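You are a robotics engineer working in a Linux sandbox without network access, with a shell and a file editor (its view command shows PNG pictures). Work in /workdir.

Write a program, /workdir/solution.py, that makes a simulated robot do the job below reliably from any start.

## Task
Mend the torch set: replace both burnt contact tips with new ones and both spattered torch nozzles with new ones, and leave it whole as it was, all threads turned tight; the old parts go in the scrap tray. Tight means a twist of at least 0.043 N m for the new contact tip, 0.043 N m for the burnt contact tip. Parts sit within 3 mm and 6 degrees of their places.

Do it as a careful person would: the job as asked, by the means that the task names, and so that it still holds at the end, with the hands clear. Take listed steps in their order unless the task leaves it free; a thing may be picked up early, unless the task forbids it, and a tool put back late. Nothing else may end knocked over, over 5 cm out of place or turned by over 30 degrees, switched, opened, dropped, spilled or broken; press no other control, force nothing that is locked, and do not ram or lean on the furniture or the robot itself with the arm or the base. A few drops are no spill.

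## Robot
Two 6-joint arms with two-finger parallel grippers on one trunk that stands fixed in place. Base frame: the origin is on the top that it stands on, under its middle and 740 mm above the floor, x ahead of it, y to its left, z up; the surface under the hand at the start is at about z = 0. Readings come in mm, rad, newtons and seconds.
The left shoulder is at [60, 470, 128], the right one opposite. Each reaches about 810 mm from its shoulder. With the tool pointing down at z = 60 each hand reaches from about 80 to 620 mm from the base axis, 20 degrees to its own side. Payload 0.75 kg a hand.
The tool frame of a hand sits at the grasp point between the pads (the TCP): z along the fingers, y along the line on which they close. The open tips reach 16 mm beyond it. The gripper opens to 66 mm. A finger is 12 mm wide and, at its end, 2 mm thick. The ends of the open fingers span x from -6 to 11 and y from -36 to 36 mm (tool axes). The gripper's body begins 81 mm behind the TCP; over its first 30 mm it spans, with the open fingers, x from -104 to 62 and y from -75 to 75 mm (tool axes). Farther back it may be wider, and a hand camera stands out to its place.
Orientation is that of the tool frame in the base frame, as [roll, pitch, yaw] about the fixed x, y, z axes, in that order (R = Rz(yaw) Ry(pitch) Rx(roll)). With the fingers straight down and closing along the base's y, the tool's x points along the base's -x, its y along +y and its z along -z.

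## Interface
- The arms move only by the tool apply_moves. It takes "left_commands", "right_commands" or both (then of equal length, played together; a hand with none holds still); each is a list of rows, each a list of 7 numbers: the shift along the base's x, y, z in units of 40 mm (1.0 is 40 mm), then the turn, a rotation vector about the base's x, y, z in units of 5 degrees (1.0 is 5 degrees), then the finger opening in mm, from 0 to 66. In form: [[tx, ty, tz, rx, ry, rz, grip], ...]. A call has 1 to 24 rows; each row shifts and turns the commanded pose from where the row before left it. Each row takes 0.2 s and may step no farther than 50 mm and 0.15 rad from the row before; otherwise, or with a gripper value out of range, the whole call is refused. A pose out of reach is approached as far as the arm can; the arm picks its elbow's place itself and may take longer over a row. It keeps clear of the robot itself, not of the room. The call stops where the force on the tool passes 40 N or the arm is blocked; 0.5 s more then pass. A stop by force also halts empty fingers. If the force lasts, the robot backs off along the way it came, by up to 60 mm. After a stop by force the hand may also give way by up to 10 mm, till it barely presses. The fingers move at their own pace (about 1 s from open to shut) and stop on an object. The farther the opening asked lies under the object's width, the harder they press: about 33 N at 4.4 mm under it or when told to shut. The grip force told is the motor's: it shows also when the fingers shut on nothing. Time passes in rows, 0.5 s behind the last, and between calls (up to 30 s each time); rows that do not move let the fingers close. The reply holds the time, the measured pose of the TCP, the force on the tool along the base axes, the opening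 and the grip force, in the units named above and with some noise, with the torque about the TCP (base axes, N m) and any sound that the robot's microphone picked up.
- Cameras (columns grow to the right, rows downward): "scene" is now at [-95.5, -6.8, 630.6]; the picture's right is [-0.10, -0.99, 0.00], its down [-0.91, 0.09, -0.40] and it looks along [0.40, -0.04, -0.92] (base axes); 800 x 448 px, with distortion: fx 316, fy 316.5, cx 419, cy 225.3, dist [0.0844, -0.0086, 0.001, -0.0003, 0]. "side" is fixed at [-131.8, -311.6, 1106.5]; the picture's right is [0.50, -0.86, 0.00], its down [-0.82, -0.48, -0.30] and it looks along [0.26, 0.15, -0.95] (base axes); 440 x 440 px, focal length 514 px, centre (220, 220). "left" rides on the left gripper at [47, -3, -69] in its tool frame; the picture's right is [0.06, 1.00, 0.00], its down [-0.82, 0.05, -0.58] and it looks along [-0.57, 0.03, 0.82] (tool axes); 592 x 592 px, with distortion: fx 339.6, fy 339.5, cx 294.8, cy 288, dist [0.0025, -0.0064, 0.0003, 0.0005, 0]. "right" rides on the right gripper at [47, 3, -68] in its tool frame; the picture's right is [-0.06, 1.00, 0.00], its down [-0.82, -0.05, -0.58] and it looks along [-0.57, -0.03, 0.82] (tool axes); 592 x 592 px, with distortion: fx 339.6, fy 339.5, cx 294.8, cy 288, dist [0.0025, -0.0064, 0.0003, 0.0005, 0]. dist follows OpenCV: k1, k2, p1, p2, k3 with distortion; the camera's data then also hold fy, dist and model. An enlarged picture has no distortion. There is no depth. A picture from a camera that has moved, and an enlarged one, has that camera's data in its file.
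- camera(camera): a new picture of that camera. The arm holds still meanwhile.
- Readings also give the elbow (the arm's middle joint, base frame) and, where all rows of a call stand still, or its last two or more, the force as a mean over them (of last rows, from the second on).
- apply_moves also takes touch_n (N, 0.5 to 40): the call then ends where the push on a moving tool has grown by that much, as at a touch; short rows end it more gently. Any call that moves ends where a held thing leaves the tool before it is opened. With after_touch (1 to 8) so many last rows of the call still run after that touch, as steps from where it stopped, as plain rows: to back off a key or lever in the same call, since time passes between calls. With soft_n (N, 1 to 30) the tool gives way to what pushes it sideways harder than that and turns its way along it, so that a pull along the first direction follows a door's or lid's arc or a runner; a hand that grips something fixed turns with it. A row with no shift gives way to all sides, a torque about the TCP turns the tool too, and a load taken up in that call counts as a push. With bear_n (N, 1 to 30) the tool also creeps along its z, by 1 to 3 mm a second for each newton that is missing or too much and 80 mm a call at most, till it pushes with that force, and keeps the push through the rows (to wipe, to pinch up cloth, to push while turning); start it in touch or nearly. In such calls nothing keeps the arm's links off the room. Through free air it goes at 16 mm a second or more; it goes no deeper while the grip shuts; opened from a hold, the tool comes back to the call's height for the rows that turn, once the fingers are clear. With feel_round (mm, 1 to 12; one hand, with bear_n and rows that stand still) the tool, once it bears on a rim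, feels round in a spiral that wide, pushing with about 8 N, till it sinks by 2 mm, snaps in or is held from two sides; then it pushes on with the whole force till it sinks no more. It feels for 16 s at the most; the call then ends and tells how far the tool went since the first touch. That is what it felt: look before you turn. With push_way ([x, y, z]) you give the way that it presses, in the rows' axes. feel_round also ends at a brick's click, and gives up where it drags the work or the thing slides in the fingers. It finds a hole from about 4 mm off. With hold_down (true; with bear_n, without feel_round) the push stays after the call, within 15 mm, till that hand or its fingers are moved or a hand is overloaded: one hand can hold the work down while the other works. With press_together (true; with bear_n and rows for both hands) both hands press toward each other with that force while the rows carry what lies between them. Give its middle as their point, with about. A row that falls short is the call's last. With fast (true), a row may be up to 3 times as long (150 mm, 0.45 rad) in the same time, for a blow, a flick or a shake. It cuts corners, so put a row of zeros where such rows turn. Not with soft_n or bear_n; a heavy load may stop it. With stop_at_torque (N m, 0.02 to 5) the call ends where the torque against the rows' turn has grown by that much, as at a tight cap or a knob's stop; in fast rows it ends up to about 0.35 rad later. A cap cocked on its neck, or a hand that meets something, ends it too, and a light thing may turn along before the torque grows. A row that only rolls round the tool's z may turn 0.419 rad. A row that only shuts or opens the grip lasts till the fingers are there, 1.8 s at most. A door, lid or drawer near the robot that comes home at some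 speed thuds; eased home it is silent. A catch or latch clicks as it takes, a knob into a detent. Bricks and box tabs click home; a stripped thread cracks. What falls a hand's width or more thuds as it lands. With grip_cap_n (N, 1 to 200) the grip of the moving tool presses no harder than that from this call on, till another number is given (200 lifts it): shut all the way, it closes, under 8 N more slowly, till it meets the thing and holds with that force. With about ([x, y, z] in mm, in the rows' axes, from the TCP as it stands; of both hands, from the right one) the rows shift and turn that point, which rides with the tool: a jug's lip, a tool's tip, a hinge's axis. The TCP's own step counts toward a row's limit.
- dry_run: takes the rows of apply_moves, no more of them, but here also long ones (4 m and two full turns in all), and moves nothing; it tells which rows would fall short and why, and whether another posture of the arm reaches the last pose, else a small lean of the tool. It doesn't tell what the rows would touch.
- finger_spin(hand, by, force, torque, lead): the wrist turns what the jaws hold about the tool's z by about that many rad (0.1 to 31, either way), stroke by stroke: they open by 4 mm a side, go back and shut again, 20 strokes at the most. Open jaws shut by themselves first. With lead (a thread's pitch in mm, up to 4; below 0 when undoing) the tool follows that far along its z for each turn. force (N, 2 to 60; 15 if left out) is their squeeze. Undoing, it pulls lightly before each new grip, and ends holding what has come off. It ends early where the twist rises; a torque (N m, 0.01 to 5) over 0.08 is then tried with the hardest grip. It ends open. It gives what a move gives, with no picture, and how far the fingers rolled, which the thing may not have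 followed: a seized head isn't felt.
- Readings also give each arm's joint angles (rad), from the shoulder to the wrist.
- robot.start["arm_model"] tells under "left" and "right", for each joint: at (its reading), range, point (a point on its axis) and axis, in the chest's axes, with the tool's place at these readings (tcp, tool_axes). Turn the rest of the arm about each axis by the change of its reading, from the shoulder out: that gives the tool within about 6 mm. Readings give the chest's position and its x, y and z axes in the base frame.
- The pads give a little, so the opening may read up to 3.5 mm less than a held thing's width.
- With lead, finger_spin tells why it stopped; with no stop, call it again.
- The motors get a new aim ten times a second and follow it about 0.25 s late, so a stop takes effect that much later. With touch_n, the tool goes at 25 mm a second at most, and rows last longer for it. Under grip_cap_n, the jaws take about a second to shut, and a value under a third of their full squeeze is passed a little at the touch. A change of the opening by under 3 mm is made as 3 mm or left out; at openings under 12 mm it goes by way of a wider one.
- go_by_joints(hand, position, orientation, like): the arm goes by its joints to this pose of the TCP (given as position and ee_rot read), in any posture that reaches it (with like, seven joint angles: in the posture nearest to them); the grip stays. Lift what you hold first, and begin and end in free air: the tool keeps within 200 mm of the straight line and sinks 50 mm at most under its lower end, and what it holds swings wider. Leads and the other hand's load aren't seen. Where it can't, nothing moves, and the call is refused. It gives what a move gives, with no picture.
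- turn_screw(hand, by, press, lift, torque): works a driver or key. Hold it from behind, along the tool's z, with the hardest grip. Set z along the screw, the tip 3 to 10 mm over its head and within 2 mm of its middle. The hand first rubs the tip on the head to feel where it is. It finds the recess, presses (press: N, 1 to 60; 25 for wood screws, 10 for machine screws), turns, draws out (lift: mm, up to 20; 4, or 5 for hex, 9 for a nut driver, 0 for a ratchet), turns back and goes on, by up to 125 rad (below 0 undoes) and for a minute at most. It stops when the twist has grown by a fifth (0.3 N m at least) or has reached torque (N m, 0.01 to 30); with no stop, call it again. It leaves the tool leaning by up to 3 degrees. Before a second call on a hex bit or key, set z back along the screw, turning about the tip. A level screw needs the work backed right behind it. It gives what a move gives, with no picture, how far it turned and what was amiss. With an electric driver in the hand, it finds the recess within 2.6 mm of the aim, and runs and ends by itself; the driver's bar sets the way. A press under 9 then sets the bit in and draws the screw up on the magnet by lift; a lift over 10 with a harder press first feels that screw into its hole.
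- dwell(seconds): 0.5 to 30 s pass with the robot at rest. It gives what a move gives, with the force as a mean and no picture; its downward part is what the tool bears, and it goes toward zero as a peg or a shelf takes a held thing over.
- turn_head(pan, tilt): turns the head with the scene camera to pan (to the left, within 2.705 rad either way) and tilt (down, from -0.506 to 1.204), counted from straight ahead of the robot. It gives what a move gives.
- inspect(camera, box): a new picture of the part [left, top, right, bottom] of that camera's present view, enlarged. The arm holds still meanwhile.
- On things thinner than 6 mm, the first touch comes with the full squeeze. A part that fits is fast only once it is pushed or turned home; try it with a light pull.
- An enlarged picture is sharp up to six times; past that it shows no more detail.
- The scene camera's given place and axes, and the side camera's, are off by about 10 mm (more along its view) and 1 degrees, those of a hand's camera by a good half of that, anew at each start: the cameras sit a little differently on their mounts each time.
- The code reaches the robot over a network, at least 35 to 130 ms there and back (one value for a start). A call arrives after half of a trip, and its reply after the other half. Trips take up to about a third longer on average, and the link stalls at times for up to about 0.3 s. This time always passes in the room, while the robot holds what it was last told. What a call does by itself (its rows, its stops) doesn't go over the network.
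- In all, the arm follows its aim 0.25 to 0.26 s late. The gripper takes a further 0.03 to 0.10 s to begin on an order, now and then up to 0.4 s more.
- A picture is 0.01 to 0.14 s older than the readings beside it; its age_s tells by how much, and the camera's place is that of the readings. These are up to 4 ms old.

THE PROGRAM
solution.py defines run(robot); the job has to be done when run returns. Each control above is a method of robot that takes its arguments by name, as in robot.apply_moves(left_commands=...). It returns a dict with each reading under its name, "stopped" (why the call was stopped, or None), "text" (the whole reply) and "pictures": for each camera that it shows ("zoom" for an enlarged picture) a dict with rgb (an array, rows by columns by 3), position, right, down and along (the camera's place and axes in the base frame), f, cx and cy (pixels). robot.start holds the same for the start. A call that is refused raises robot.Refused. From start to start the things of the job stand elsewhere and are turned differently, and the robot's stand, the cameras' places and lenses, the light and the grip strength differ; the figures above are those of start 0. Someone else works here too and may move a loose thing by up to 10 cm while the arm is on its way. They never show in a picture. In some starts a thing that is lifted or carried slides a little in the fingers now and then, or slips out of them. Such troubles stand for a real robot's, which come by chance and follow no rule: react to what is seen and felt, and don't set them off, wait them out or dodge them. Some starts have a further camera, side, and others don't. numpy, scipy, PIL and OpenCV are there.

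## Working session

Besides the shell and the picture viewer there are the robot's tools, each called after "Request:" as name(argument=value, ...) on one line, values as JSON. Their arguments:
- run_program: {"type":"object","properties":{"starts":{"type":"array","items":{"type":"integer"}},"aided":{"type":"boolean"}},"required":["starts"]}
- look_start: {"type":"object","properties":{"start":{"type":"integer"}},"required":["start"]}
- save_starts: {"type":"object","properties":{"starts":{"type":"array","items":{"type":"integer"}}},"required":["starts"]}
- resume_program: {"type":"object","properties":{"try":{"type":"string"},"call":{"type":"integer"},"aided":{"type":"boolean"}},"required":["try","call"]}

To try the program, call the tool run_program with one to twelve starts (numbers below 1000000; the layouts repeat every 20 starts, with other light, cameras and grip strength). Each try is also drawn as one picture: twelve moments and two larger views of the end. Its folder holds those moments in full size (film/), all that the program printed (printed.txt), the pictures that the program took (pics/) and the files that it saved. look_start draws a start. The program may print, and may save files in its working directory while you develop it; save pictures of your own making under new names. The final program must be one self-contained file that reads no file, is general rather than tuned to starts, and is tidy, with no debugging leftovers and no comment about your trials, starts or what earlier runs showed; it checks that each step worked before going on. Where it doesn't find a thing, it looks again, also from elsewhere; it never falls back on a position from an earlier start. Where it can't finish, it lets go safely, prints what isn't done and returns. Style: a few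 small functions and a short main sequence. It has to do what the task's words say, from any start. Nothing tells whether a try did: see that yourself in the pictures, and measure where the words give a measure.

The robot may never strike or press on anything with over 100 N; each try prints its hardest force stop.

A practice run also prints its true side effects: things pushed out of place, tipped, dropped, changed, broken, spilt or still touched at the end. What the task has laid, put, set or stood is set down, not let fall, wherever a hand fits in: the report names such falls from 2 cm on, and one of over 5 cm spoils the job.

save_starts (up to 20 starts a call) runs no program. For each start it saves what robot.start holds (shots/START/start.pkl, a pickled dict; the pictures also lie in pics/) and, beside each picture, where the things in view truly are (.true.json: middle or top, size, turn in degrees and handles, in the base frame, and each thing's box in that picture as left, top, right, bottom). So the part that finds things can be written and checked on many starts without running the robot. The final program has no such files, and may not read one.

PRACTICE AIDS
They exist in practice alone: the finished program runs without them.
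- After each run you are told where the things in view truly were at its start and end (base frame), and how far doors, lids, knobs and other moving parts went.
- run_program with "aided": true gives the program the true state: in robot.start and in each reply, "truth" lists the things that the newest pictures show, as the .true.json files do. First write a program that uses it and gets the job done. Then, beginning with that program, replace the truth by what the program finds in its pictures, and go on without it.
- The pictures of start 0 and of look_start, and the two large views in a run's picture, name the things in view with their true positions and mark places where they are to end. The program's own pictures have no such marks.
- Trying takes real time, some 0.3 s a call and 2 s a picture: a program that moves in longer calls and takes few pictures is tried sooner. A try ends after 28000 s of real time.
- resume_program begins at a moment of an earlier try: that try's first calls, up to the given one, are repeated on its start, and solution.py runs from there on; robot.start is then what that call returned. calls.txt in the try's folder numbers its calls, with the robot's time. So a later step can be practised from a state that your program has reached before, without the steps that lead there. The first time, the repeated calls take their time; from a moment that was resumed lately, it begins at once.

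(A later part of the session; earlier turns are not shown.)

View /workdir/dev/m0.png

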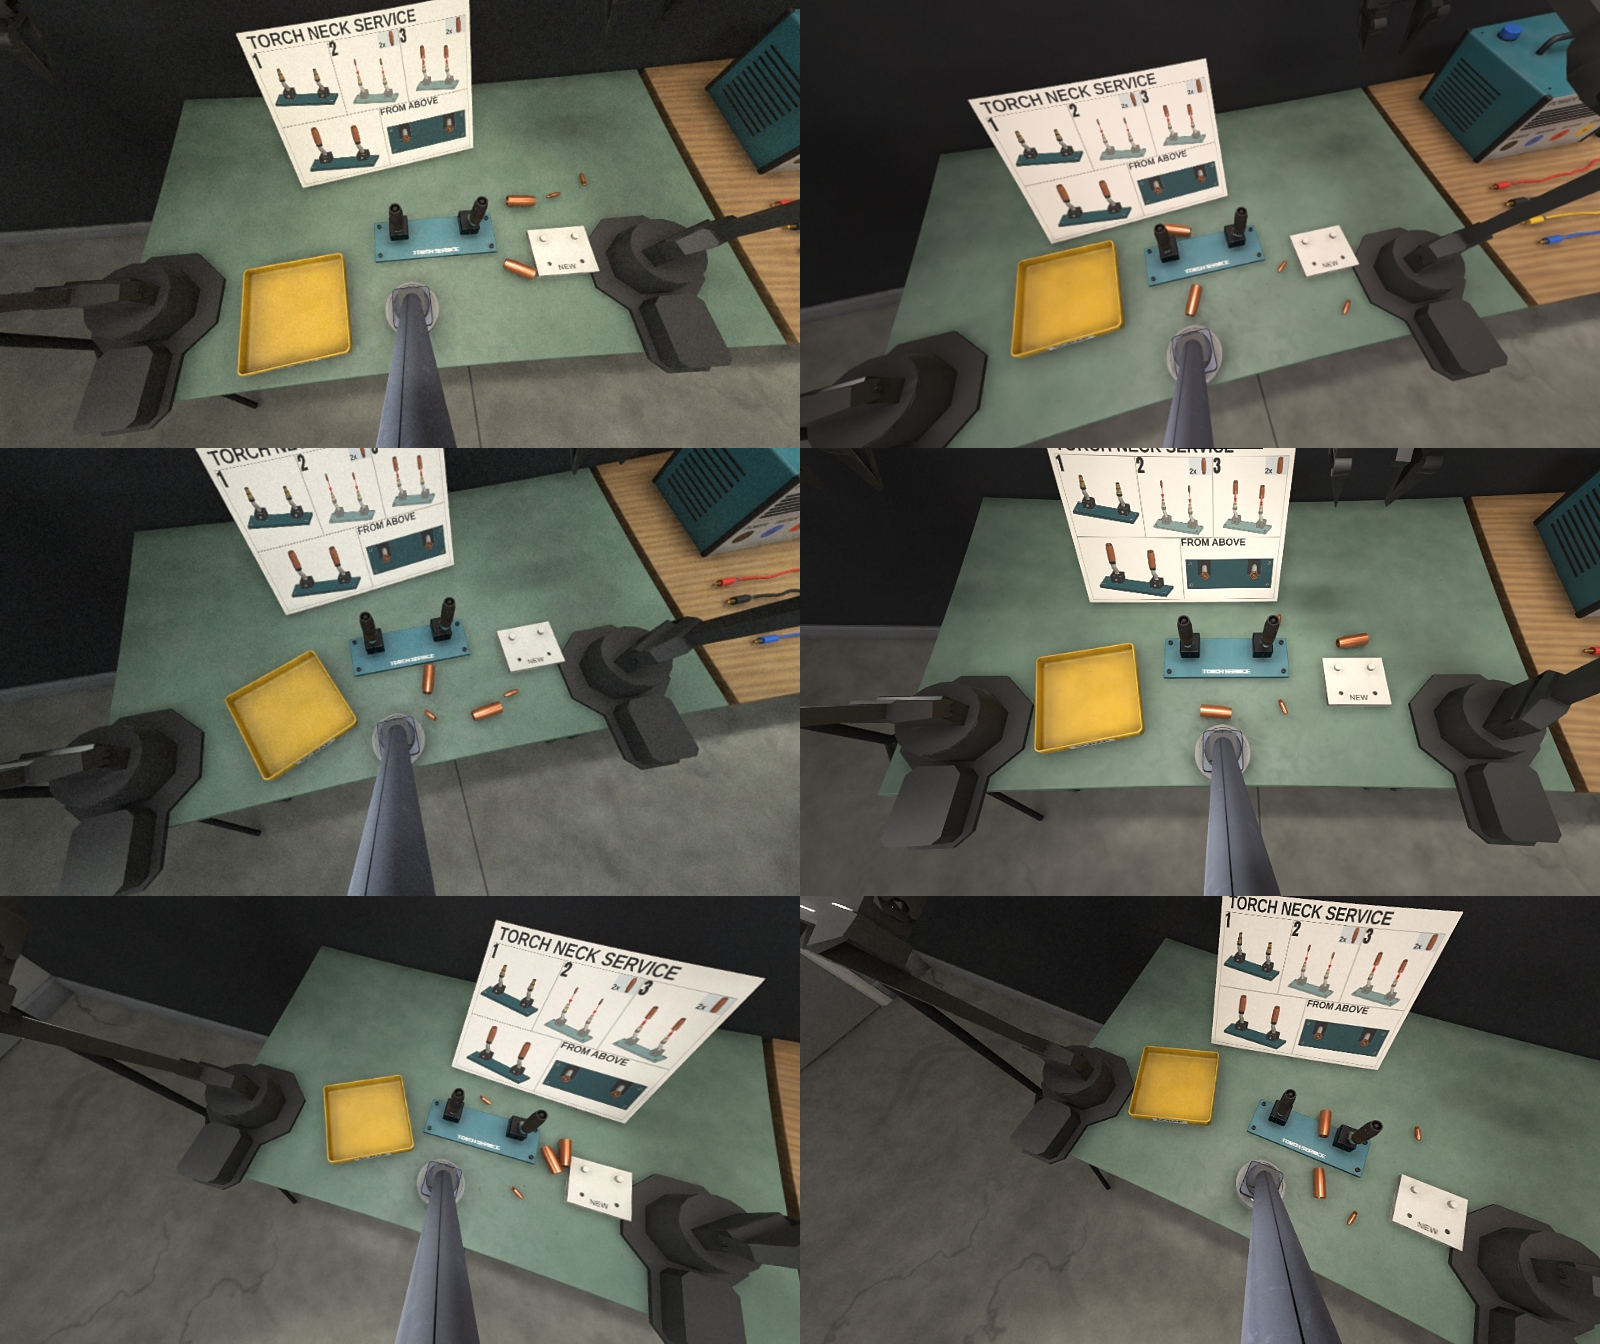

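View /workdir/dev/m1.png

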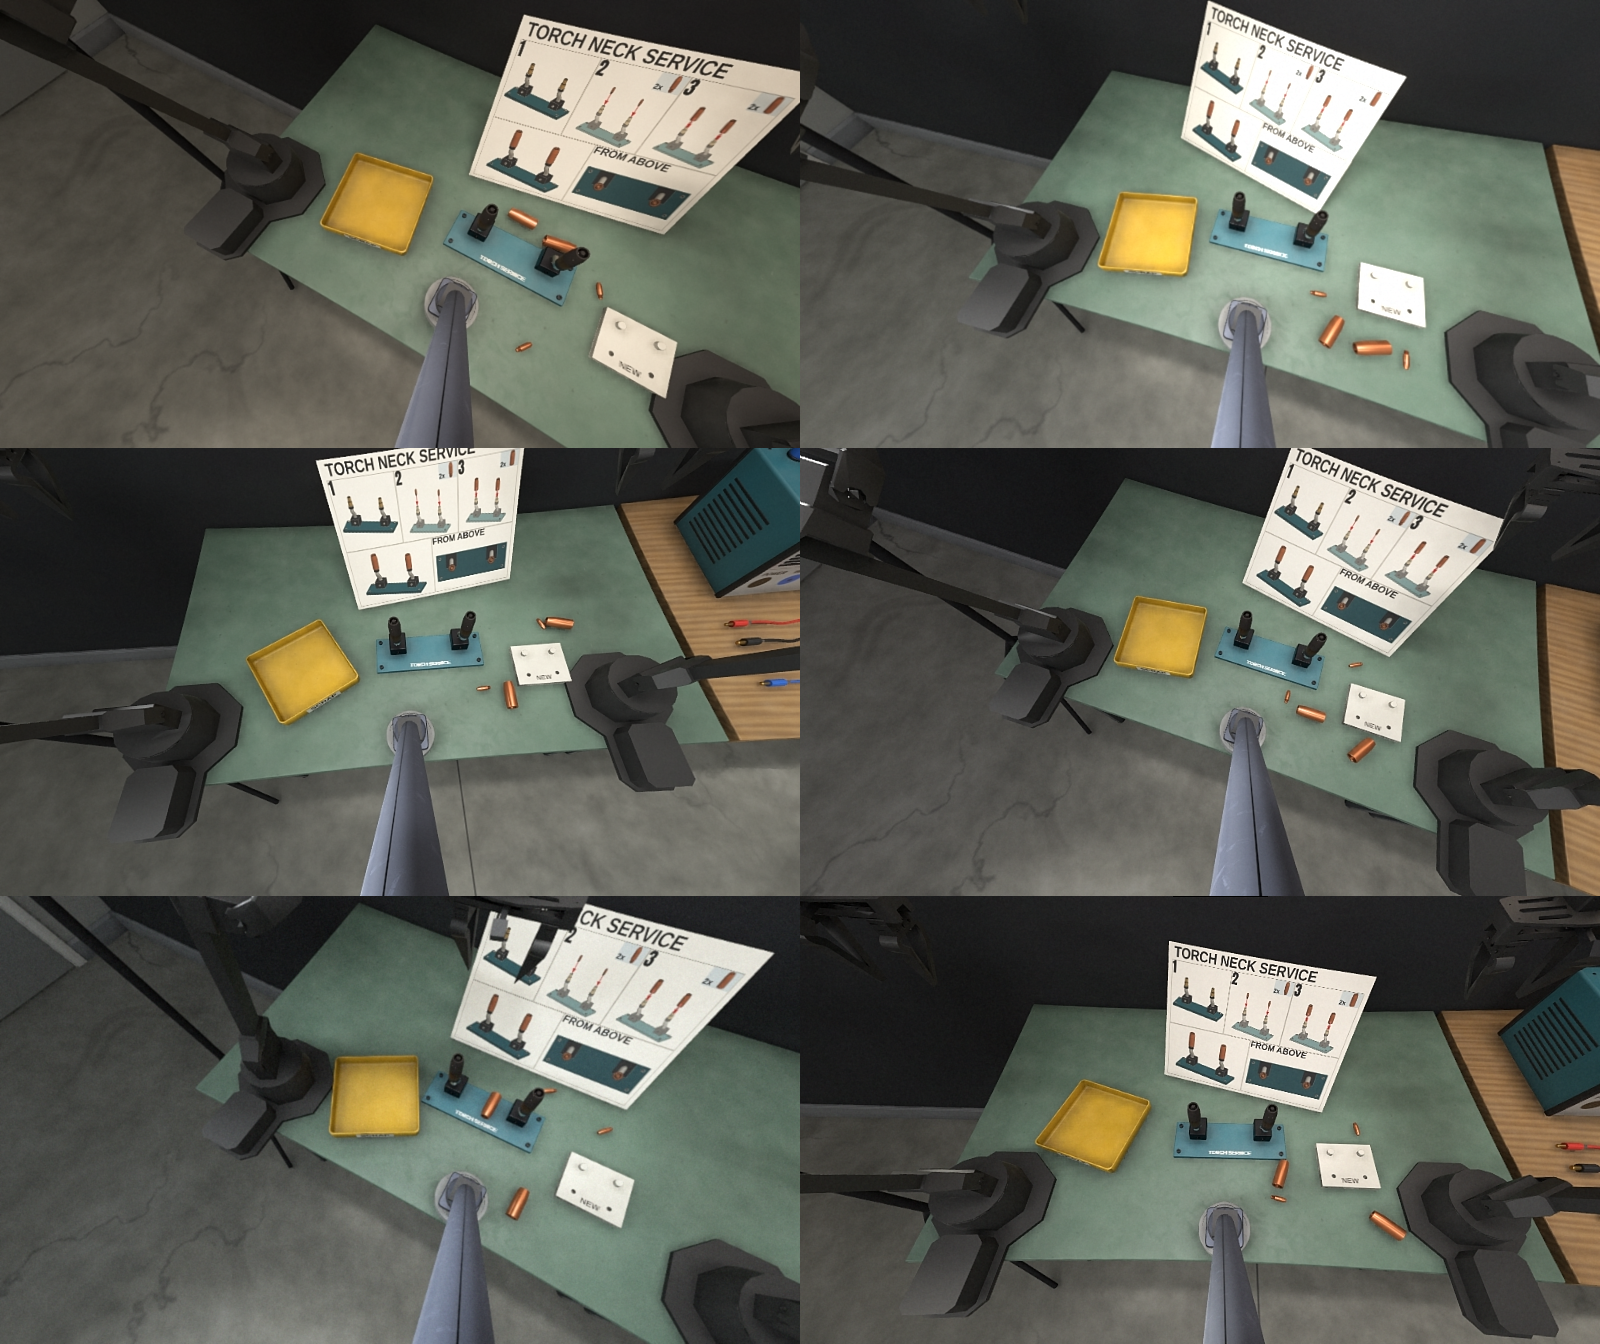

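View /workdir/dev/m2.png

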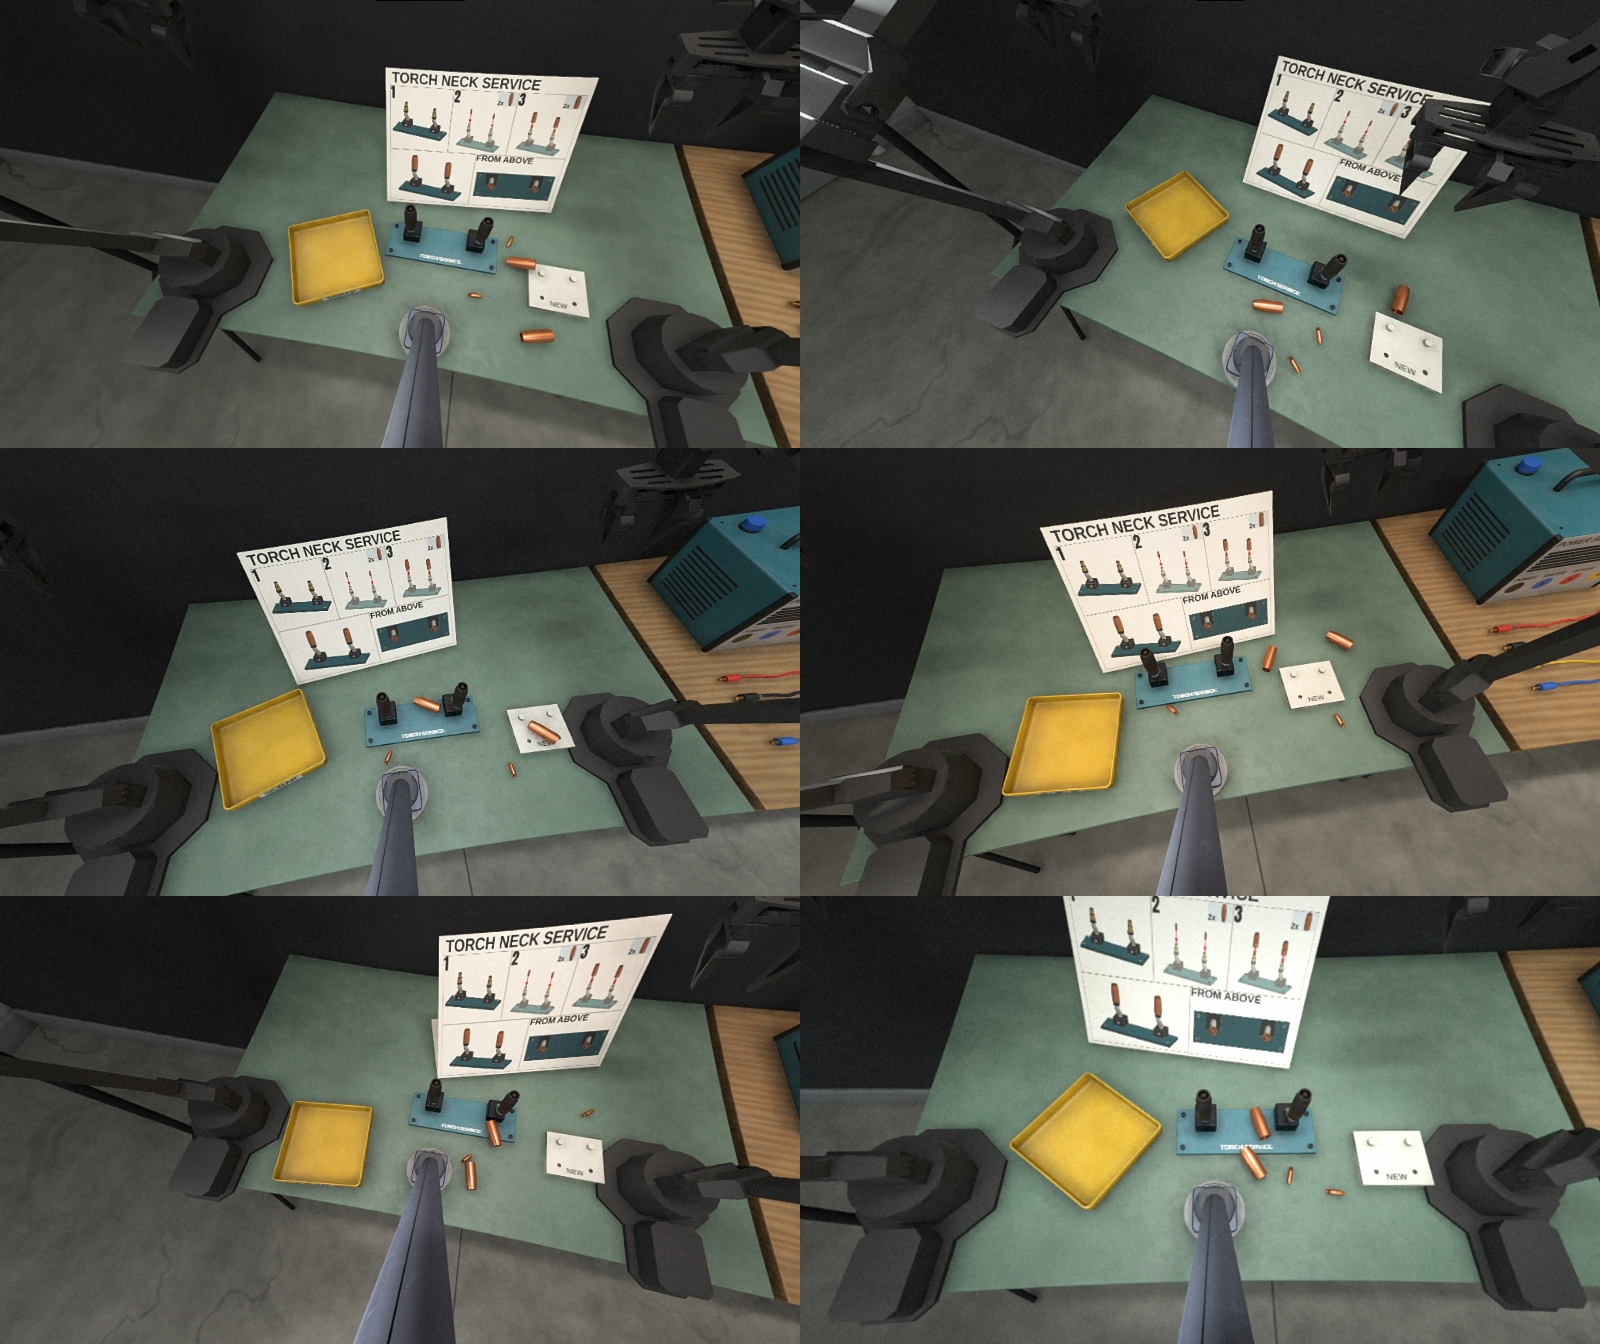

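```bash
cd /workdir; cat > solution.py <<'E'
import os, sys
def run(robot):
    print(os.getcwd(), sys.version, os.listdir('.'))
    print([m for m in dir(robot) if not m.startswith('_')])
    print(robot.start.get('truth'))
    for box in ([235,0,475,190],[340,20,420,110],[400,10,480,100],[275,110,385,180],[365,185,505,270],[495,165,605,285]):
        r = robot.inspect(camera='scene', box=box)
        print(r['text'])
        print({k:(v.shape if k=='rgb' else v) for k,v in r['pictures']['zoom'].items()})
    r = robot.apply_moves(right_commands=[[-0.5,0.4,-0.1,0,0,0,66]]*10)
    print(r['text'], list(r['pictures']), list(r))
    print(r.get('truth'))
    r = robot.camera(camera='right')
    print(r.get('truth'))
E
```

```text
(no output)
```

Request:
run_program(starts=[0], aided=true)

```text
start 0: the program ran to its end; ended at 4 s after 8 calls; force stops 0; side effects: none; picture: runs/002_start0/film.png
truly, at the start (base frame, mm): new contact tip middle [266.0, -418.0, 5.0], turned -3.0 degrees; new torch nozzle middle [65.0, -224.0, 13.0], turned 151.0 degrees; new contact tip middle [232.0, -341.0, 5.0], turned 101.0 degrees; new torch nozzle middle [220.0, -262.0, 13.0], turned -6.0 degrees; burnt contact tip middle [147.0, 15.0, 149.0], turned -90.0 degrees; burnt contact tip middle [147.0, -135.0, 149.0], turned -90.0 degrees; spattered torch nozzle middle [147.0, 15.0, 135.0], turned -90.0 degrees; spattered torch nozzle middle [147.0, -135.0, 135.0], turned -90.0 degrees; scrap tray top [24.0, 219.0, 4.0], turned -84.0 degrees; tripod work light middle [99.0, 856.0, -40.0], turned 90.0 degrees
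truly, at the end (base frame, mm): new contact tip middle [266.0, -418.0, 5.0], turned -3.0 degrees; new torch nozzle middle [65.0, -224.0, 13.0], turned 151.0 degrees; new contact tip middle [232.0, -341.0, 5.0], turned 101.0 degrees; new torch nozzle middle [220.0, -262.0, 13.0], turned -6.0 degrees; burnt contact tip middle [147.0, 15.0, 149.0], turned -90.0 degrees; burnt contact tip middle [147.0, -135.0, 149.0], turned -90.0 degrees; spattered torch nozzle middle [147.0, 15.0, 135.0], turned -90.0 degrees; spattered torch nozzle middle [147.0, -135.0, 135.0], turned -90.0 degrees; scrap tray top [24.0, 219.0, 4.0], turned -84.0 degrees; torch neck leaflet middle [437.0, 42.0, 133.0], turned -79.0 degrees; tripod work light middle [99.0, 856.0, -40.0], turned 90.0 degrees
147.0, 15.0, 149.0], 'size': [10.0, 10.0, 32.0], 'yaw': -90.0, 'tilt': 0, 'foot_top_z': [133.0, 165.0]}, {'name': 'burnt contact tip', 'centre': [147.0, -135.0, 149.0], 'size': [10.0, 10.0, 32.0], 'yaw': -90.0, 'tilt': 0, 'foot_top_z': [133.0, 165.0]}, {'name': 'spattered torch nozzle', 'centre': [147.0, 15.0, 135.0], 'size': [25.0, 25.0, 60.0], 'yaw': -90.0, 'tilt': 0, 'foot_top_z': [105.0, 165.0]}, {'name': 'spattered torch nozzle', 'centre': [147.0, -135.0, 135.0], 'size': [25.0, 25.0, 60.0], 'yaw': -90.0, 'tilt': 0, 'foot_top_z': [105.0, 165.0]}, {'name': 'scrap tray', 'top': [24.0, 219.0, 4.0], 'size': [184.0, 184.0], 'yaw': -84.0}, {'name': 'torch neck leaflet', 'centre': [437.0, 42.0, 133.0], 'size': [420.0, 193.0, 265.0], 'yaw': -79.0, 'tilt': 0, 'foot_top_z': [0.0, 265.0]}, {'name': 'tripod work light', 'centre': [99.0, 856.0, -40.0], 'size': [536.0, 529.0, 1412.0], 'yaw': 90.0, 'tilt': 0, 'foot_top_z': [-746.0, 665.0]}]
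[{'name': 'new contact tip', 'centre': [266.0, -418.0, 5.0], 'size': [10.0, 10.0, 32.0], 'yaw': -3.0, 'tilt': 90, 'foot_top_z': [0.0, 10.0]}, {'name': 'new torch nozzle', 'centre': [65.0, -224.0, 13.0], 'size': [25.0, 25.0, 60.0], 'yaw': 151.0, 'tilt': 90, 'foot_top_z': [-1.0, 26.0]}, {'name': 'new contact tip', 'centre': [232.0, -341.0, 5.0], 'size': [10.0, 10.0, 32.0], 'yaw': 101.0, 'tilt': 90, 'foot_top_z': [0.0, 10.0]}, {'name': 'new torch nozzle', 'centre': [220.0, -262.0, 13.0], 'size': [25.0, 25.0, 60.0], 'yaw': -6.0, 'tilt': 90, 'foot_top_z': [0.0, 26.0]}, {'name': 'burnt contact tip', 'centre': [147.0, 15.0, 149.0], 'size': [10.0, 10.0, 32.0], 'yaw': -90.0, 'tilt': 0, 'foot_top_z': [133.0, 165.0]}, {'name': 'burnt contact tip', 'centre': [147.0, -135.0, 149.0], 'size': [10.0, 10.0, 32.0], 'yaw': -90.0, 'tilt': 0, 'foot_top_z': [133.0, 165.0]}, {'name': 'spattered torch nozzle', 'centre': [147.0, 15.0, 135.0], 'size': [25.0, 25.0, 60.0], 'yaw': -90.0, 'tilt': 0, 'foot_top_z': [105.0, 165.0]}, {'name': 'spattered torch nozzle', 'centre': [147.0, -135.0, 135.0], 'size': [25.0, 25.0, 60.0], 'yaw': -90.0, 'tilt': 0, 'foot_top_z': [105.0, 165.0]}, {'name': 'scrap tray', 'top': [24.0, 219.0, 4.0], 'size': [184.0, 184.0], 'yaw': -84.0}, {'name': 'torch neck leaflet', 'centre': [437.0, 42.0, 133.0], 'size': [420.0, 193.0, 265.0], 'yaw': -79.0, 'tilt': 0, 'foot_top_z': [0.0, 265.0]}, {'name': 'tripod work light', 'centre': [99.0, 856.0, -40.0], 'size': [536.0, 529.0, 1412.0], 'yaw': 90.0, 'tilt': 0, 'foot_top_z': [-746.0, 665.0]}]
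```

```bash
cd /workdir; ls -R runs/002_start0 | head -50; cut -c1-400 runs/002_start0/printed.txt | head -80; cat runs/002_start0/calls.txt | cut -c1-200
```

```text
runs/002_start0:
calls.txt
film
film.png
pics
printed.txt
solution.py

runs/002_start0/film:
00_0s.png
01_0s.png
02_0s.png
03_0s.png
04_0s.png
05_0s.png
06_4s.png
07_4s.png
08_4s.png
09_4s.png
10_4s.png
11_4s.png

runs/002_start0/pics:
000_left.json
000_left.png
000_right.json
000_right.png
000_scene.json
000_scene.png
000_side.json
000_side.png
001_zoom.json
001_zoom.png
002_zoom.json
002_zoom.png
003_zoom.json
003_zoom.png
004_zoom.json
004_zoom.png
005_zoom.json
005_zoom.png
006_zoom.json
006_zoom.png
008_right.json
008_right.png
/workdir/runs/002_start0 3.13.15 (main, Aug  5 2026, 12:25:43) [GCC 15.3.0] ['.link', 'solution.py', 'printed.txt', 'pics']
['Refused', 'start']
[{'name': 'new contact tip', 'centre': [266.0, -418.0, 5.0], 'size': [10.0, 10.0, 32.0], 'yaw': -3.0, 'tilt': 90, 'foot_top_z': [0.0, 10.0]}, {'name': 'new torch nozzle', 'centre': [65.0, -224.0, 13.0], 'size': [25.0, 25.0, 60.0], 'yaw': 151.0, 'tilt': 90, 'foot_top_z': [-1.0, 26.0]}, {'name': 'new contact tip', 'centre': [232.0, -341.0, 5.0], 'size': [10.0, 10.0, 32.0], 'yaw': 101.0, 'tilt': 90, 
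2.46 times; it has an f, cx and cy of its own
{'position': array([-95.5,  -6.7, 630.6]), 'right': array([-0.1038, -0.9946,  0.    ]), 'down': array([-0.9121,  0.0952, -0.3988]), 'along': array([ 0.3966, -0.0414, -0.917 ]), 'f': 776.3, 'cx': 551.3, 'cy': 532.4, 'age_s': 0.013, 'rgb': (448, 800, 3)}
5.24 times; it has an f, cx and cy of its own
{'position': array([-95.5,  -6.7, 630.6]), 'right': array([-0.1038, -0.9946,  0.    ]), 'down': array([-0.9121,  0.0952, -0.3988]), 'along': array([ 0.3966, -0.0414, -0.917 ]), 'f': 1656.4, 'cx': 601.1, 'cy': 1042.6, 'age_s': 0.04, 'rgb': (448, 800, 3)}
5.29 times; it has an f, cx and cy of its own
{'position': array([-95.5,  -6.7, 630.6]), 'right': array([-0.1038, -0.9946,  0.    ]), 'down': array([-0.9121,  0.0952, -0.3988]), 'along': array([ 0.3966, -0.0414, -0.917 ]), 'f': 1671.6, 'cx': 290.5, 'cy': 1100.4, 'age_s': 0.04, 'rgb': (448, 800, 3)}
6.46 times; it has an f, cx and cy of its own
{'position': array([-95.5,  -6.7, 630.6]), 'right': array([-0.1038, -0.9946,  0.    ]), 'down': array([-0.9121,  0.0952, -0.3988]), 'along': array([ 0.3966, -0.0414, -0.917 ]), 'f': 2040.8, 'cx': 964.9, 'cy': 735.2, 'age_s': 0.04, 'rgb': (448, 800, 3)}
5.29 times; it has an f, cx and cy of its own
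{'position': array([-95.5,  -6.7, 630.6]), 'right': array([-0.1038, -0.9946,  0.    ]), 'down': array([-0.9121,  0.0952, -0.3988]), 'along': array([ 0.3966, -0.0414, -0.917 ]), 'f': 1670.1, 'cx': 316.2, 'cy': 212.4, 'age_s': 0.04, 'rgb': (448, 800, 3)}
3.77 times; it has an f, cx and cy of its own
{'position': array([-95.5,  -6.7, 630.6]), 'right': array([-0.1038, -0.9946,  0.    ]), 'down': array([-0.9121,  0.0952, -0.3988]), 'along': array([ 0.3966, -0.0414, -0.917 ]), 'f': 1190.6, 'cx': -83.5, 'cy': 225.2, 'age_s': 0.04, 'rgb': (448, 800, 3)}
time: 3.4
left_position: [300.4, 470.0, 325.7]
left_ee_rot: [3.14, -0.01, 3.141]
left_contact_force: [-0.5, 0.1, 0.3]
left_ft_torque: [-0.01, -0.06, 0.02]
left_width: 65.9
left_gripper_force: 0.0
left_joint angles: [0.002, -0.335, 0.0, 1.587, -0.002, 1.902, 0.0]
left_elbow: [18.0, 470.0, 431.0]
right_position: [147.2, -210.0, 280.3]
right_ee_rot: [-3.14, 0.003, 3.14]
right_contact_force: [-0.7, -0.4, 0.0]
right_ft_torque: [-0.07, 0.07, 0.02]
right_width: 65.9
right_gripper_force: 0.1
right_joint angles: [1.25, -0.267, 0.0, 1.681, -0.003, 1.73, 1.25]
right_elbow: [52.9, -490.9, 433.0]
right joints allow a turn about the tool's z of: [1.745, -4.189]
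chest position: [0.0, -0.0, 128.0]
chest axes: [[1.0, 0.0, 0.0], [0.0, 1.0, 0.0], [0.0, 0.0, 1.0]]
head pan, tilt: [-0.105, 1.161] [] ['stopped', 'text', 'time', 'left_position', 'left_ee_rot', 'left_contact_force', 'left_ft_torque', 'left_width', 'left_gripper_force', 'left_joint angles', 'left_elbow', 'right_position', 'right_ee_rot', 'right_contact_force', 'right_ft_torque', 'right_width', 'right_gripper_force', 'right_joint angles', 'right_elbow', "right joints allow a turn about the tool's
[{'name': 'new contact tip', 'centre': [266.0, -418.0, 5.0], 'size': [10.0, 10.0, 32.0], 'yaw': -3.0, 'tilt': 90, 'foot_top_z': [0.0, 10.0]}, {'name': 'new torch nozzle', 'centre': [65.0, -224.0, 13.0], 'size': [25.0, 25.0, 60.0], 'yaw': 151.0, 'tilt': 90, 'foot_top_z': [-1.0, 26.0]}, {'name': 'new contact tip', 'centre': [232.0, -341.0, 5.0], 'size': [10.0, 10.0, 32.0], 'yaw': 101.0, 'tilt': 90, 
[{'name': 'new contact tip', 'centre': [266.0, -418.0, 5.0], 'size': [10.0, 10.0, 32.0], 'yaw': -3.0, 'tilt': 90, 'foot_top_z': [0.0, 10.0]}, {'name': 'new torch nozzle', 'centre': [65.0, -224.0, 13.0], 'size': [25.0, 25.0, 60.0], 'yaw': 151.0, 'tilt': 90, 'foot_top_z': [-1.0, 26.0]}, {'name': 'new contact tip', 'centre': [232.0, -341.0, 5.0], 'size': [10.0, 10.0, 32.0], 'yaw': 101.0, 'tilt': 90, 
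1 0.1 s inspect
2 0.3 s inspect
3 0.5 s inspect
4 0.6 s inspect
5 0.7 s inspect
6 0.8 s inspect
7 3.4 s apply_moves
8 3.5 s camera
```

```bash
cd /workdir; cat > dev/mont.py <<'E'
import sys
from PIL import Image, ImageDraw
def mont(files,out,cols=2,scale=1.0,crop=None):
    ims=[Image.open(f).convert('RGB') for f in files]
    if crop: ims=[i.crop(crop) for i in ims]
    ims=[i.resize((int(i.width*scale),int(i.height*scale)),Image.LANCZOS) for i in ims]
    w=max(i.width for i in ims);h=max(i.height for i in ims)
    rows=(len(ims)+cols-1)//cols
    M=Image.new('RGB',(w*cols,h*rows))
    for k,(i,f) in enumerate(zip(ims,files)):
        ImageDraw.Draw(i).text((3,3),f.split('/')[-1][:-4],fill=(255,255,0))
        M.paste(i,(w*(k%cols),h*(k//cols)))
    M.save(out)
if __name__=='__main__':
    mont(sys.argv[3:],'/workdir/dev/m.png',int(sys.argv[1]),float(sys.argv[2]))
E
python3 dev/mont.py 2 1 runs/002_start0/pics/00[2-6]_zoom.png runs/002_start0/pics/001_zoom.png
```

```text
(no output)
```

View /workdir/dev/m.png

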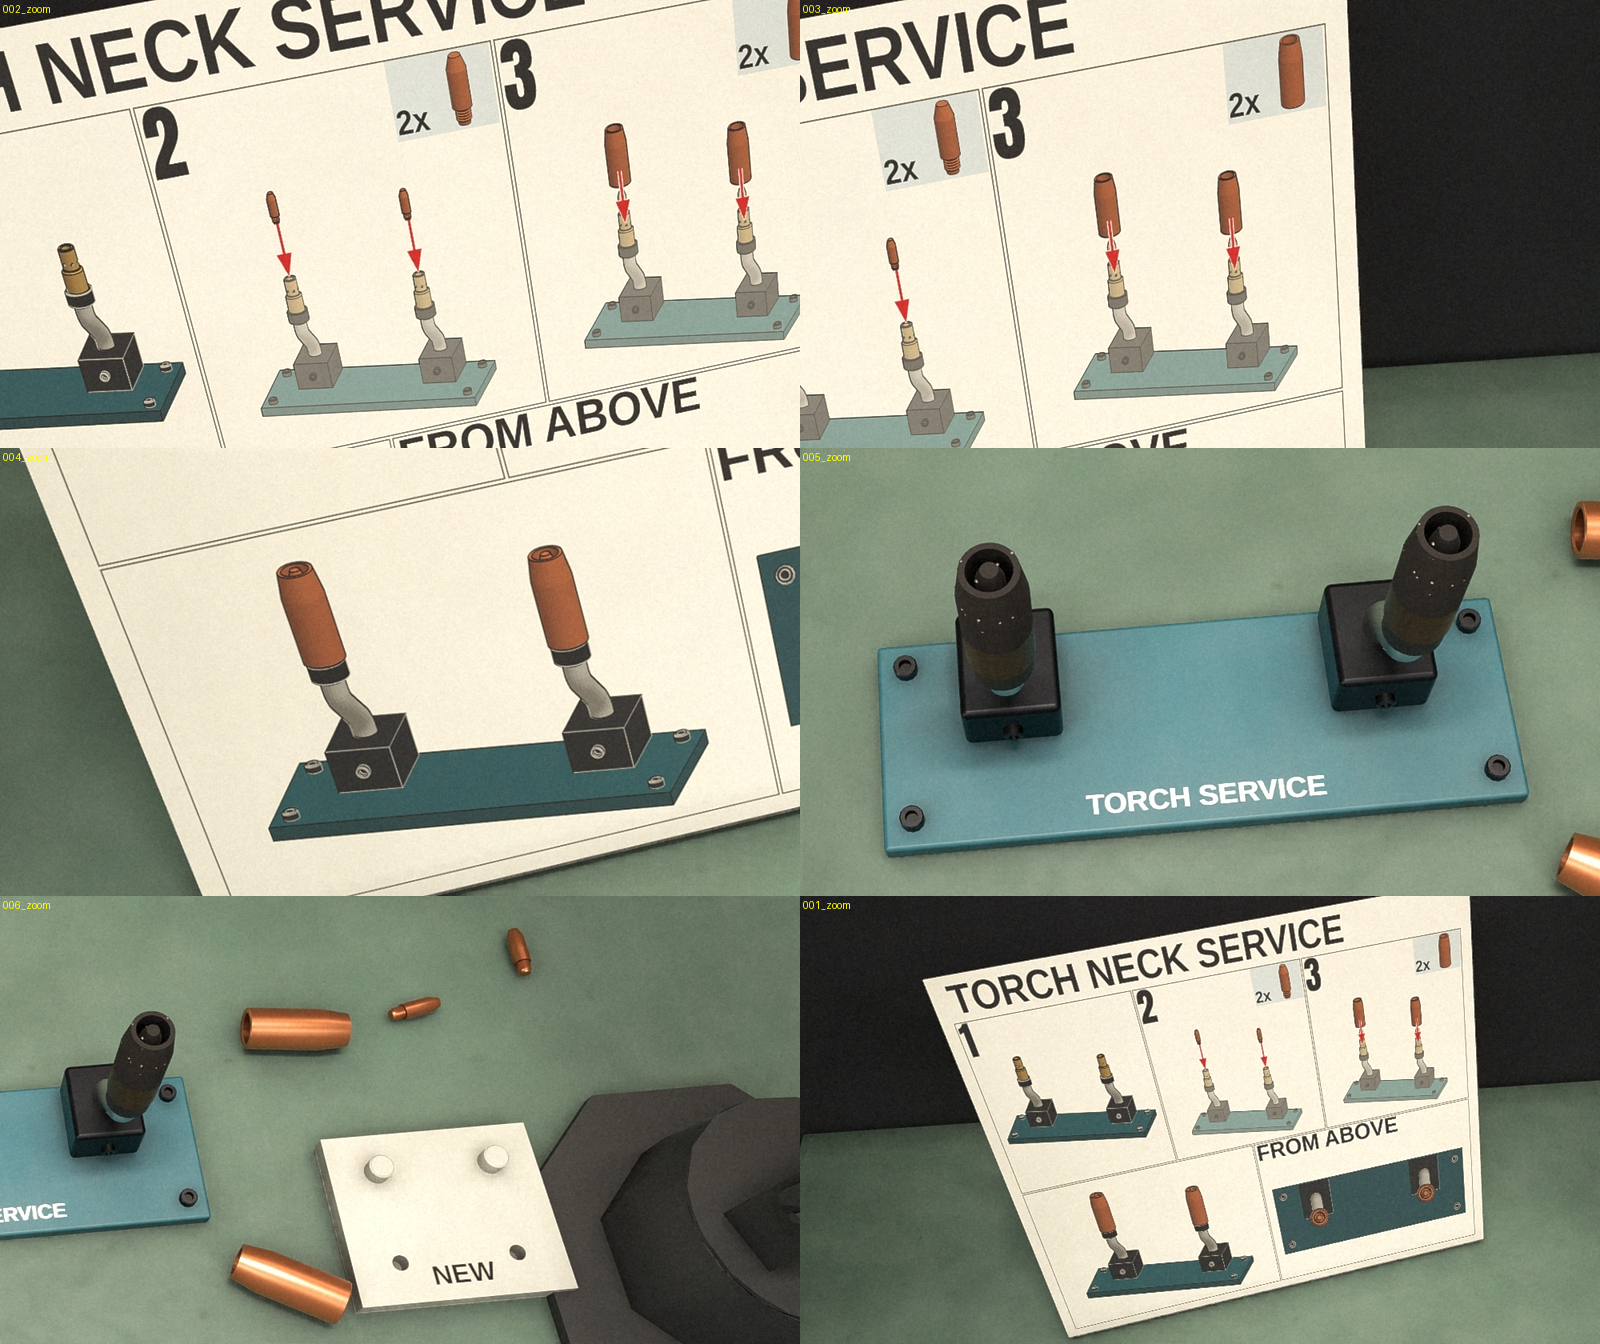

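View /workdir/runs/002_start0/film.png

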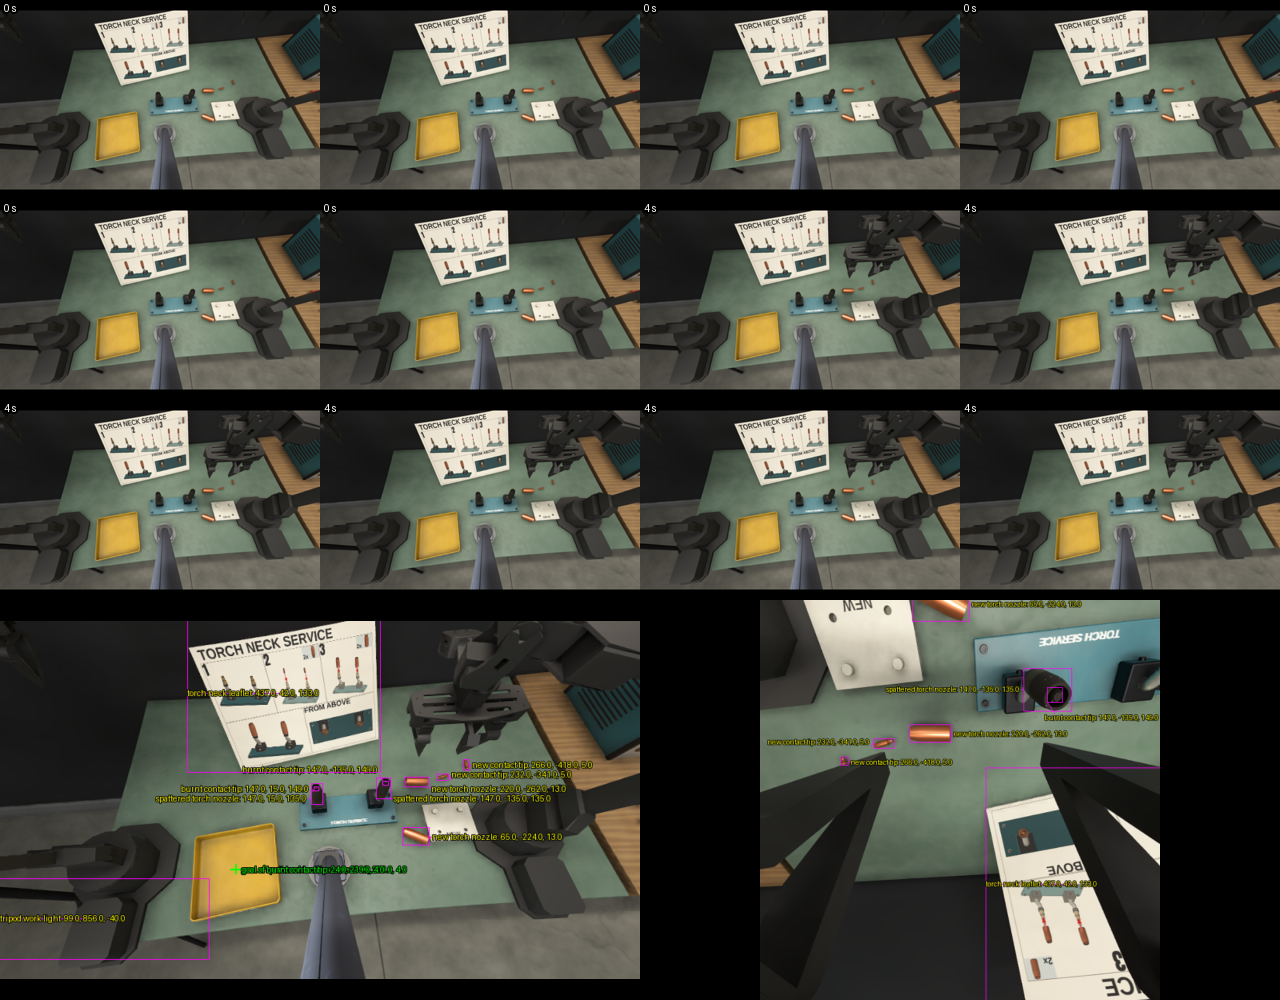

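```bash
cd /workdir; cat > dev/lib.py <<'E'
import numpy as np, pickle, time
from scipy.spatial.transform import Rotation as Rot
np.set_printoptions(precision=2,suppress=True,linewidth=200)
def unit(v):
    v=np.asarray(v,float); return v/np.linalg.norm(v)
def frame(z,x):
    z=unit(z); x=np.asarray(x,float); x=unit(x-z*(x@z)); return np.c_[x,np.cross(z,x),z]
def down(yaw_deg):
    "tool x (camera side) points to azimuth yaw"
    a=np.radians(yaw_deg); return frame([0,0,-1],[np.cos(a),np.sin(a),0])
class Bot:
    def __init__(s,robot):
        s.r=robot; s.last=robot.start; s.log=[]; s.n=0
        s.cmd={h:s.pose(h) for h in('left','right')}
        s.grip={h:min(66,s.last[h+'_width']) for h in('left','right')}
    def pose(s,h):
        return np.array(s.last[h+'_position'],float),Rot.from_euler('xyz',s.last[h+'_ee_rot']).as_matrix()
    def call(s,name,**k):
        r=getattr(s.r,name)(**k); s.n+=1
        if 'left_position' in r: s.last=r
        s.log.append(dict(n=s.n,name=name,args=k,reply=r,state={a:b for a,b in s.last.items() if a not in('pictures','text')},cmd={h:(v[0].copy(),v[1].copy()) for h,v in s.cmd.items()}))
        return r
    def show(s,h,tag=''):
        p,R=s.pose(h); c,C=s.cmd[h]; L=s.last
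        print(s.n,tag,'t',L['time'],'p',p,'err',p-c,'rot',np.degrees(Rot.from_matrix(R@C.T).as_rotvec()),'F',L[h+'_contact_force'],'T',L[h+'_ft_torque'],'w',L[h+'_width'],L[h+'_gripper_force'],L['stopped'] or '')
    def extra(s,r):
        keys=('time:','left_','right_','chest','head pan')
        return ' | '.join(l for l in r['text'].split('\n') if not l.startswith(keys))
    def go(s,h,p=None,R=None,grip=None,step=30,turn=0.13,hold=0,**k):
        c,C=s.cmd[h]
        p=c if p is None else np.array(p,float); R=C if R is None else R
        if grip is not None: s.grip[h]=grip
        rv=Rot.from_matrix(R@C.T).as_rotvec()
        n=int(max(1,np.ceil(np.linalg.norm(p-c)/step),np.ceil(np.linalg.norm(rv)/turn)))
        rows=[[*((p-c)/n/40),*(np.degrees(rv)/n/5),s.grip[h]]]*n+[[0]*6+[s.grip[h]]]*hold
        s.cmd[h]=(p,R)
        for i in range(0,len(rows),24):
            r=s.call('apply_moves',**{h+'_commands':[[float(x) for x in w] for w in rows[i:i+24]]},**k)
            if r['stopped']:
                s.cmd[h]=s.pose(h); break
        return r
    def by(s,h,d,**k): return s.go(h,s.cmd[h][0]+d,**k)
    def joints(s,h,p,R,**k):
        s.cmd[h]=(np.array(p,float),R)
        return s.call('go_by_joints',hand=h,position=[float(x) for x in p],orientation=[float(x) for x in Rot.from_matrix(R).as_euler('xyz')],**k)
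    def cam(s,c): return s.call('camera',camera=c)
    def zoom(s,c,box): return s.call('inspect',camera=c,box=[int(b) for b in box])
    def truth(s,r,word=''):
        for t in r.get('truth',[]):
            if word in t['name'] and 'centre' in t and ('tip' in t['name'] or 'nozzle' in t['name']): print('    ',t['name'],t['centre'],t['yaw'],t['tilt'],t['foot_top_z'])
    def save(s): pickle.dump(dict(log=s.log,start=s.r.start),open('log.pkl','wb'))
E
cat > solution.py <<'E'
import sys; sys.path.insert(0,'/workdir/dev')
from lib import *
def run(robot):
    b=Bot(robot); t0=time.time()
    b.go('right',[147,-135,260],down(180)); b.show('right')
    print(b.extra(b.last))
    b.cam('right')
    b.go('right',hold=4); b.show('right','hold')
    for ax in range(3):
        for sg in (1,-1):
            for i in range(7):
                b.by('right',np.eye(3)[ax]*sg*1.0); b.show('right',f'{ax} {sg}')
    print('real',time.time()-t0)
    for yaw in (180,225,270,315,0,135,90):
        r=b.go('right',[147,-135,230],down(yaw)); b.show('right',yaw); print(b.extra(r),r['right_joint angles']); b.cam('right')
    print('real',time.time()-t0)
    b.go('right',[147,-135,260],down(180))
    b.go('right',[200,-100,260],down(180))
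    b.go('left',[200,250,330],frame([0,-1,-0.3],[0,0,-1])); b.show('left')
    b.cam('left'); b.cam('scene'); b.cam('side')
    b.save()
E
```

```text
(no output)
```

Request:
run_program(starts=[0], aided=true)

```text
start 0: the program ran to its end; ended at 59 s after 65 calls; force stops 0; side effects: none; picture: runs/003_start0/film.png
truly, at the start (base frame, mm): new contact tip middle [266.0, -418.0, 5.0], turned -3.0 degrees; new torch nozzle middle [65.0, -224.0, 13.0], turned 151.0 degrees; new contact tip middle [232.0, -341.0, 5.0], turned 101.0 degrees; new torch nozzle middle [220.0, -262.0, 13.0], turned -6.0 degrees; burnt contact tip middle [147.0, 15.0, 149.0], turned -90.0 degrees; burnt contact tip middle [147.0, -135.0, 149.0], turned -90.0 degrees; spattered torch nozzle middle [147.0, 15.0, 135.0], turned -90.0 degrees; spattered torch nozzle middle [147.0, -135.0, 135.0], turned -90.0 degrees; scrap tray top [24.0, 219.0, 4.0], turned -84.0 degrees; tripod work light middle [99.0, 856.0, -40.0], turned 90.0 degrees
truly, at the end (base frame, mm): new contact tip middle [266.0, -418.0, 5.0], turned -3.0 degrees; new torch nozzle middle [65.0, -224.0, 13.0], turned 151.0 degrees; new contact tip middle [232.0, -341.0, 5.0], turned 101.0 degrees; new torch nozzle middle [220.0, -262.0, 13.0], turned -6.0 degrees; burnt contact tip middle [147.0, 15.0, 149.0], turned -90.0 degrees; burnt contact tip middle [147.0, -135.0, 149.0], turned -90.0 degrees; spattered torch nozzle middle [147.0, 15.0, 135.0], turned -90.0 degrees; spattered torch nozzle middle [147.0, -135.0, 135.0], turned -90.0 degrees; scrap tray top [24.0, 219.0, 4.0], turned -84.0 degrees; scrap tray middle [24.0, 219.0, 15.0], turned -84.0 degrees; torch neck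 leaflet middle [437.0, 42.0, 133.0], turned -79.0 degrees
 
43 2 -1 t 36.3 p [ 145.4 -133.7  260. ] err [-1.6  1.3 -2. ] rot [-1.12 -0.52  0.09] F [1.5, 1.7, 1.3] T [-0.09, 0.03, 0.03] w 65.9 0.1 
44 2 -1 t 37.1 p [ 145.2 -133.5  259. ] err [-1.8  1.5 -2. ] rot [-1.12 -0.52  0.09] F [0.5, 2.0, 0.9] T [-0.06, 0.01, 0.02] w 65.9 0.1 
45 2 -1 t 37.9 p [ 145.1 -133.6  258. ] err [-1.9  1.4 -2. ] rot [-1.18 -0.52  0.09] F [0.9, 1.8, 0.5] T [-0.08, 0.02, 0.02] w 65.9 0.0 
real 28.135090827941895
46 180 t 38.7 p [ 145.4 -134.1  226.4] err [-1.6  0.9 -3.6] rot [-1.58 -0.4   0.2 ] F [0.9, 3.4, 1.0] T [-0.06, 0.07, -0.02] w 65.9 0.0 
right joints allow a turn about the tool's z of: [1.745, -4.363] [1.33, -0.026, 0.0, 1.607, -0.012, 1.587, 1.326]
48 225 t 40.8 p [ 145.5 -133.4  223.5] err [-1.5  1.6 -6.5] rot [-1.08  0.14  0.02] F [0.1, 3.6, 1.2] T [-0.09, -0.04, 0.0] w 65.9 0.1 
right joints allow a turn about the tool's z of: [2.443, -3.491] [1.323, -0.026, 0.0, 1.62, -0.002, 1.571, 0.536]
50 270 t 42.9 p [ 145.3 -133.6  223.6] err [-1.7  1.4 -6.4] rot [-0.97  0.72 -0.13] F [0.3, 2.7, 1.3] T [-0.05, 0.01, 0.01] w 65.9 0.1 
right joints allow a turn about the tool's z of: [3.316, -2.793] [1.318, -0.028, 0.0, 1.62, 0.009, 1.569, -0.251]
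52 315 t 45.0 p [ 145.4 -135.1  223.4] err [-1.6 -0.1 -6.6] rot [-1.2   1.2  -0.21] F [-0.3, 0.3, -0.9] T [0.03, -0.05, 0.01] w 65.9 0.0 
right joints allow a turn about the tool's z of: [4.014, -1.92] [1.312, -0.03, 0.0, 1.621, 0.016, 1.576, -1.042]
54 0 t 47.1 p [ 145.6 -136.5  225.2] err [-1.4 -1.5 -4.8] rot [-1.52  1.43 -0.15] F [-0.1, -1.1, -2.0] T [0.11, -0.02, -0.04] w 65.9 0.1 
right joints allow a turn about the tool's z of: [4.887, -1.222] [1.311, -0.03, 0.0, 1.616, 0.016, 1.587, -1.829]
56 135 t 50.0 p [ 144.8 -136.5  228.1] err [-2.2 -1.5 -1.9] rot [ -1.92  -1.1  -64.16] F [0.2, -1.6, -0.6] T [0.0, 0.04, 0.01] w 65.9 0.1 
right hand out of reach, approached as far as the arm can: row 11 (row 11: joint 6 at its end (1 is at the shoulder); short by 1.0 mm and 0.122 rad) | right joints allow a turn about the tool's z of: [6.109, 0.0] [1.326, -0.03, 0.0, 1.606, -0.007, 1.599, -3.053]
58 90 t 52.1 p [ 144.  -136.4  228.2] err [-3.  -1.4 -1.8] rot [ -2.09  -0.18 -63.05] F [-0.8, -1.2, -0.6] T [0.0, 0.0, 0.01] w 65.9 0.1 
right joints allow a turn about the tool's z of: [5.236, -0.698] [1.321, -0.03, 0.0, 1.606, 0.007, 1.599, -2.292]
real 45.811105251312256
62  t 58.6 p [197.9 251.2 332.9] err [-2.1  1.2  2.9] rot [ 0.19 -0.18  0.25] F [-0.1, 0.2, 1.2] T [0.05, 0.01, -0.04] w 65.9 0.1
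```

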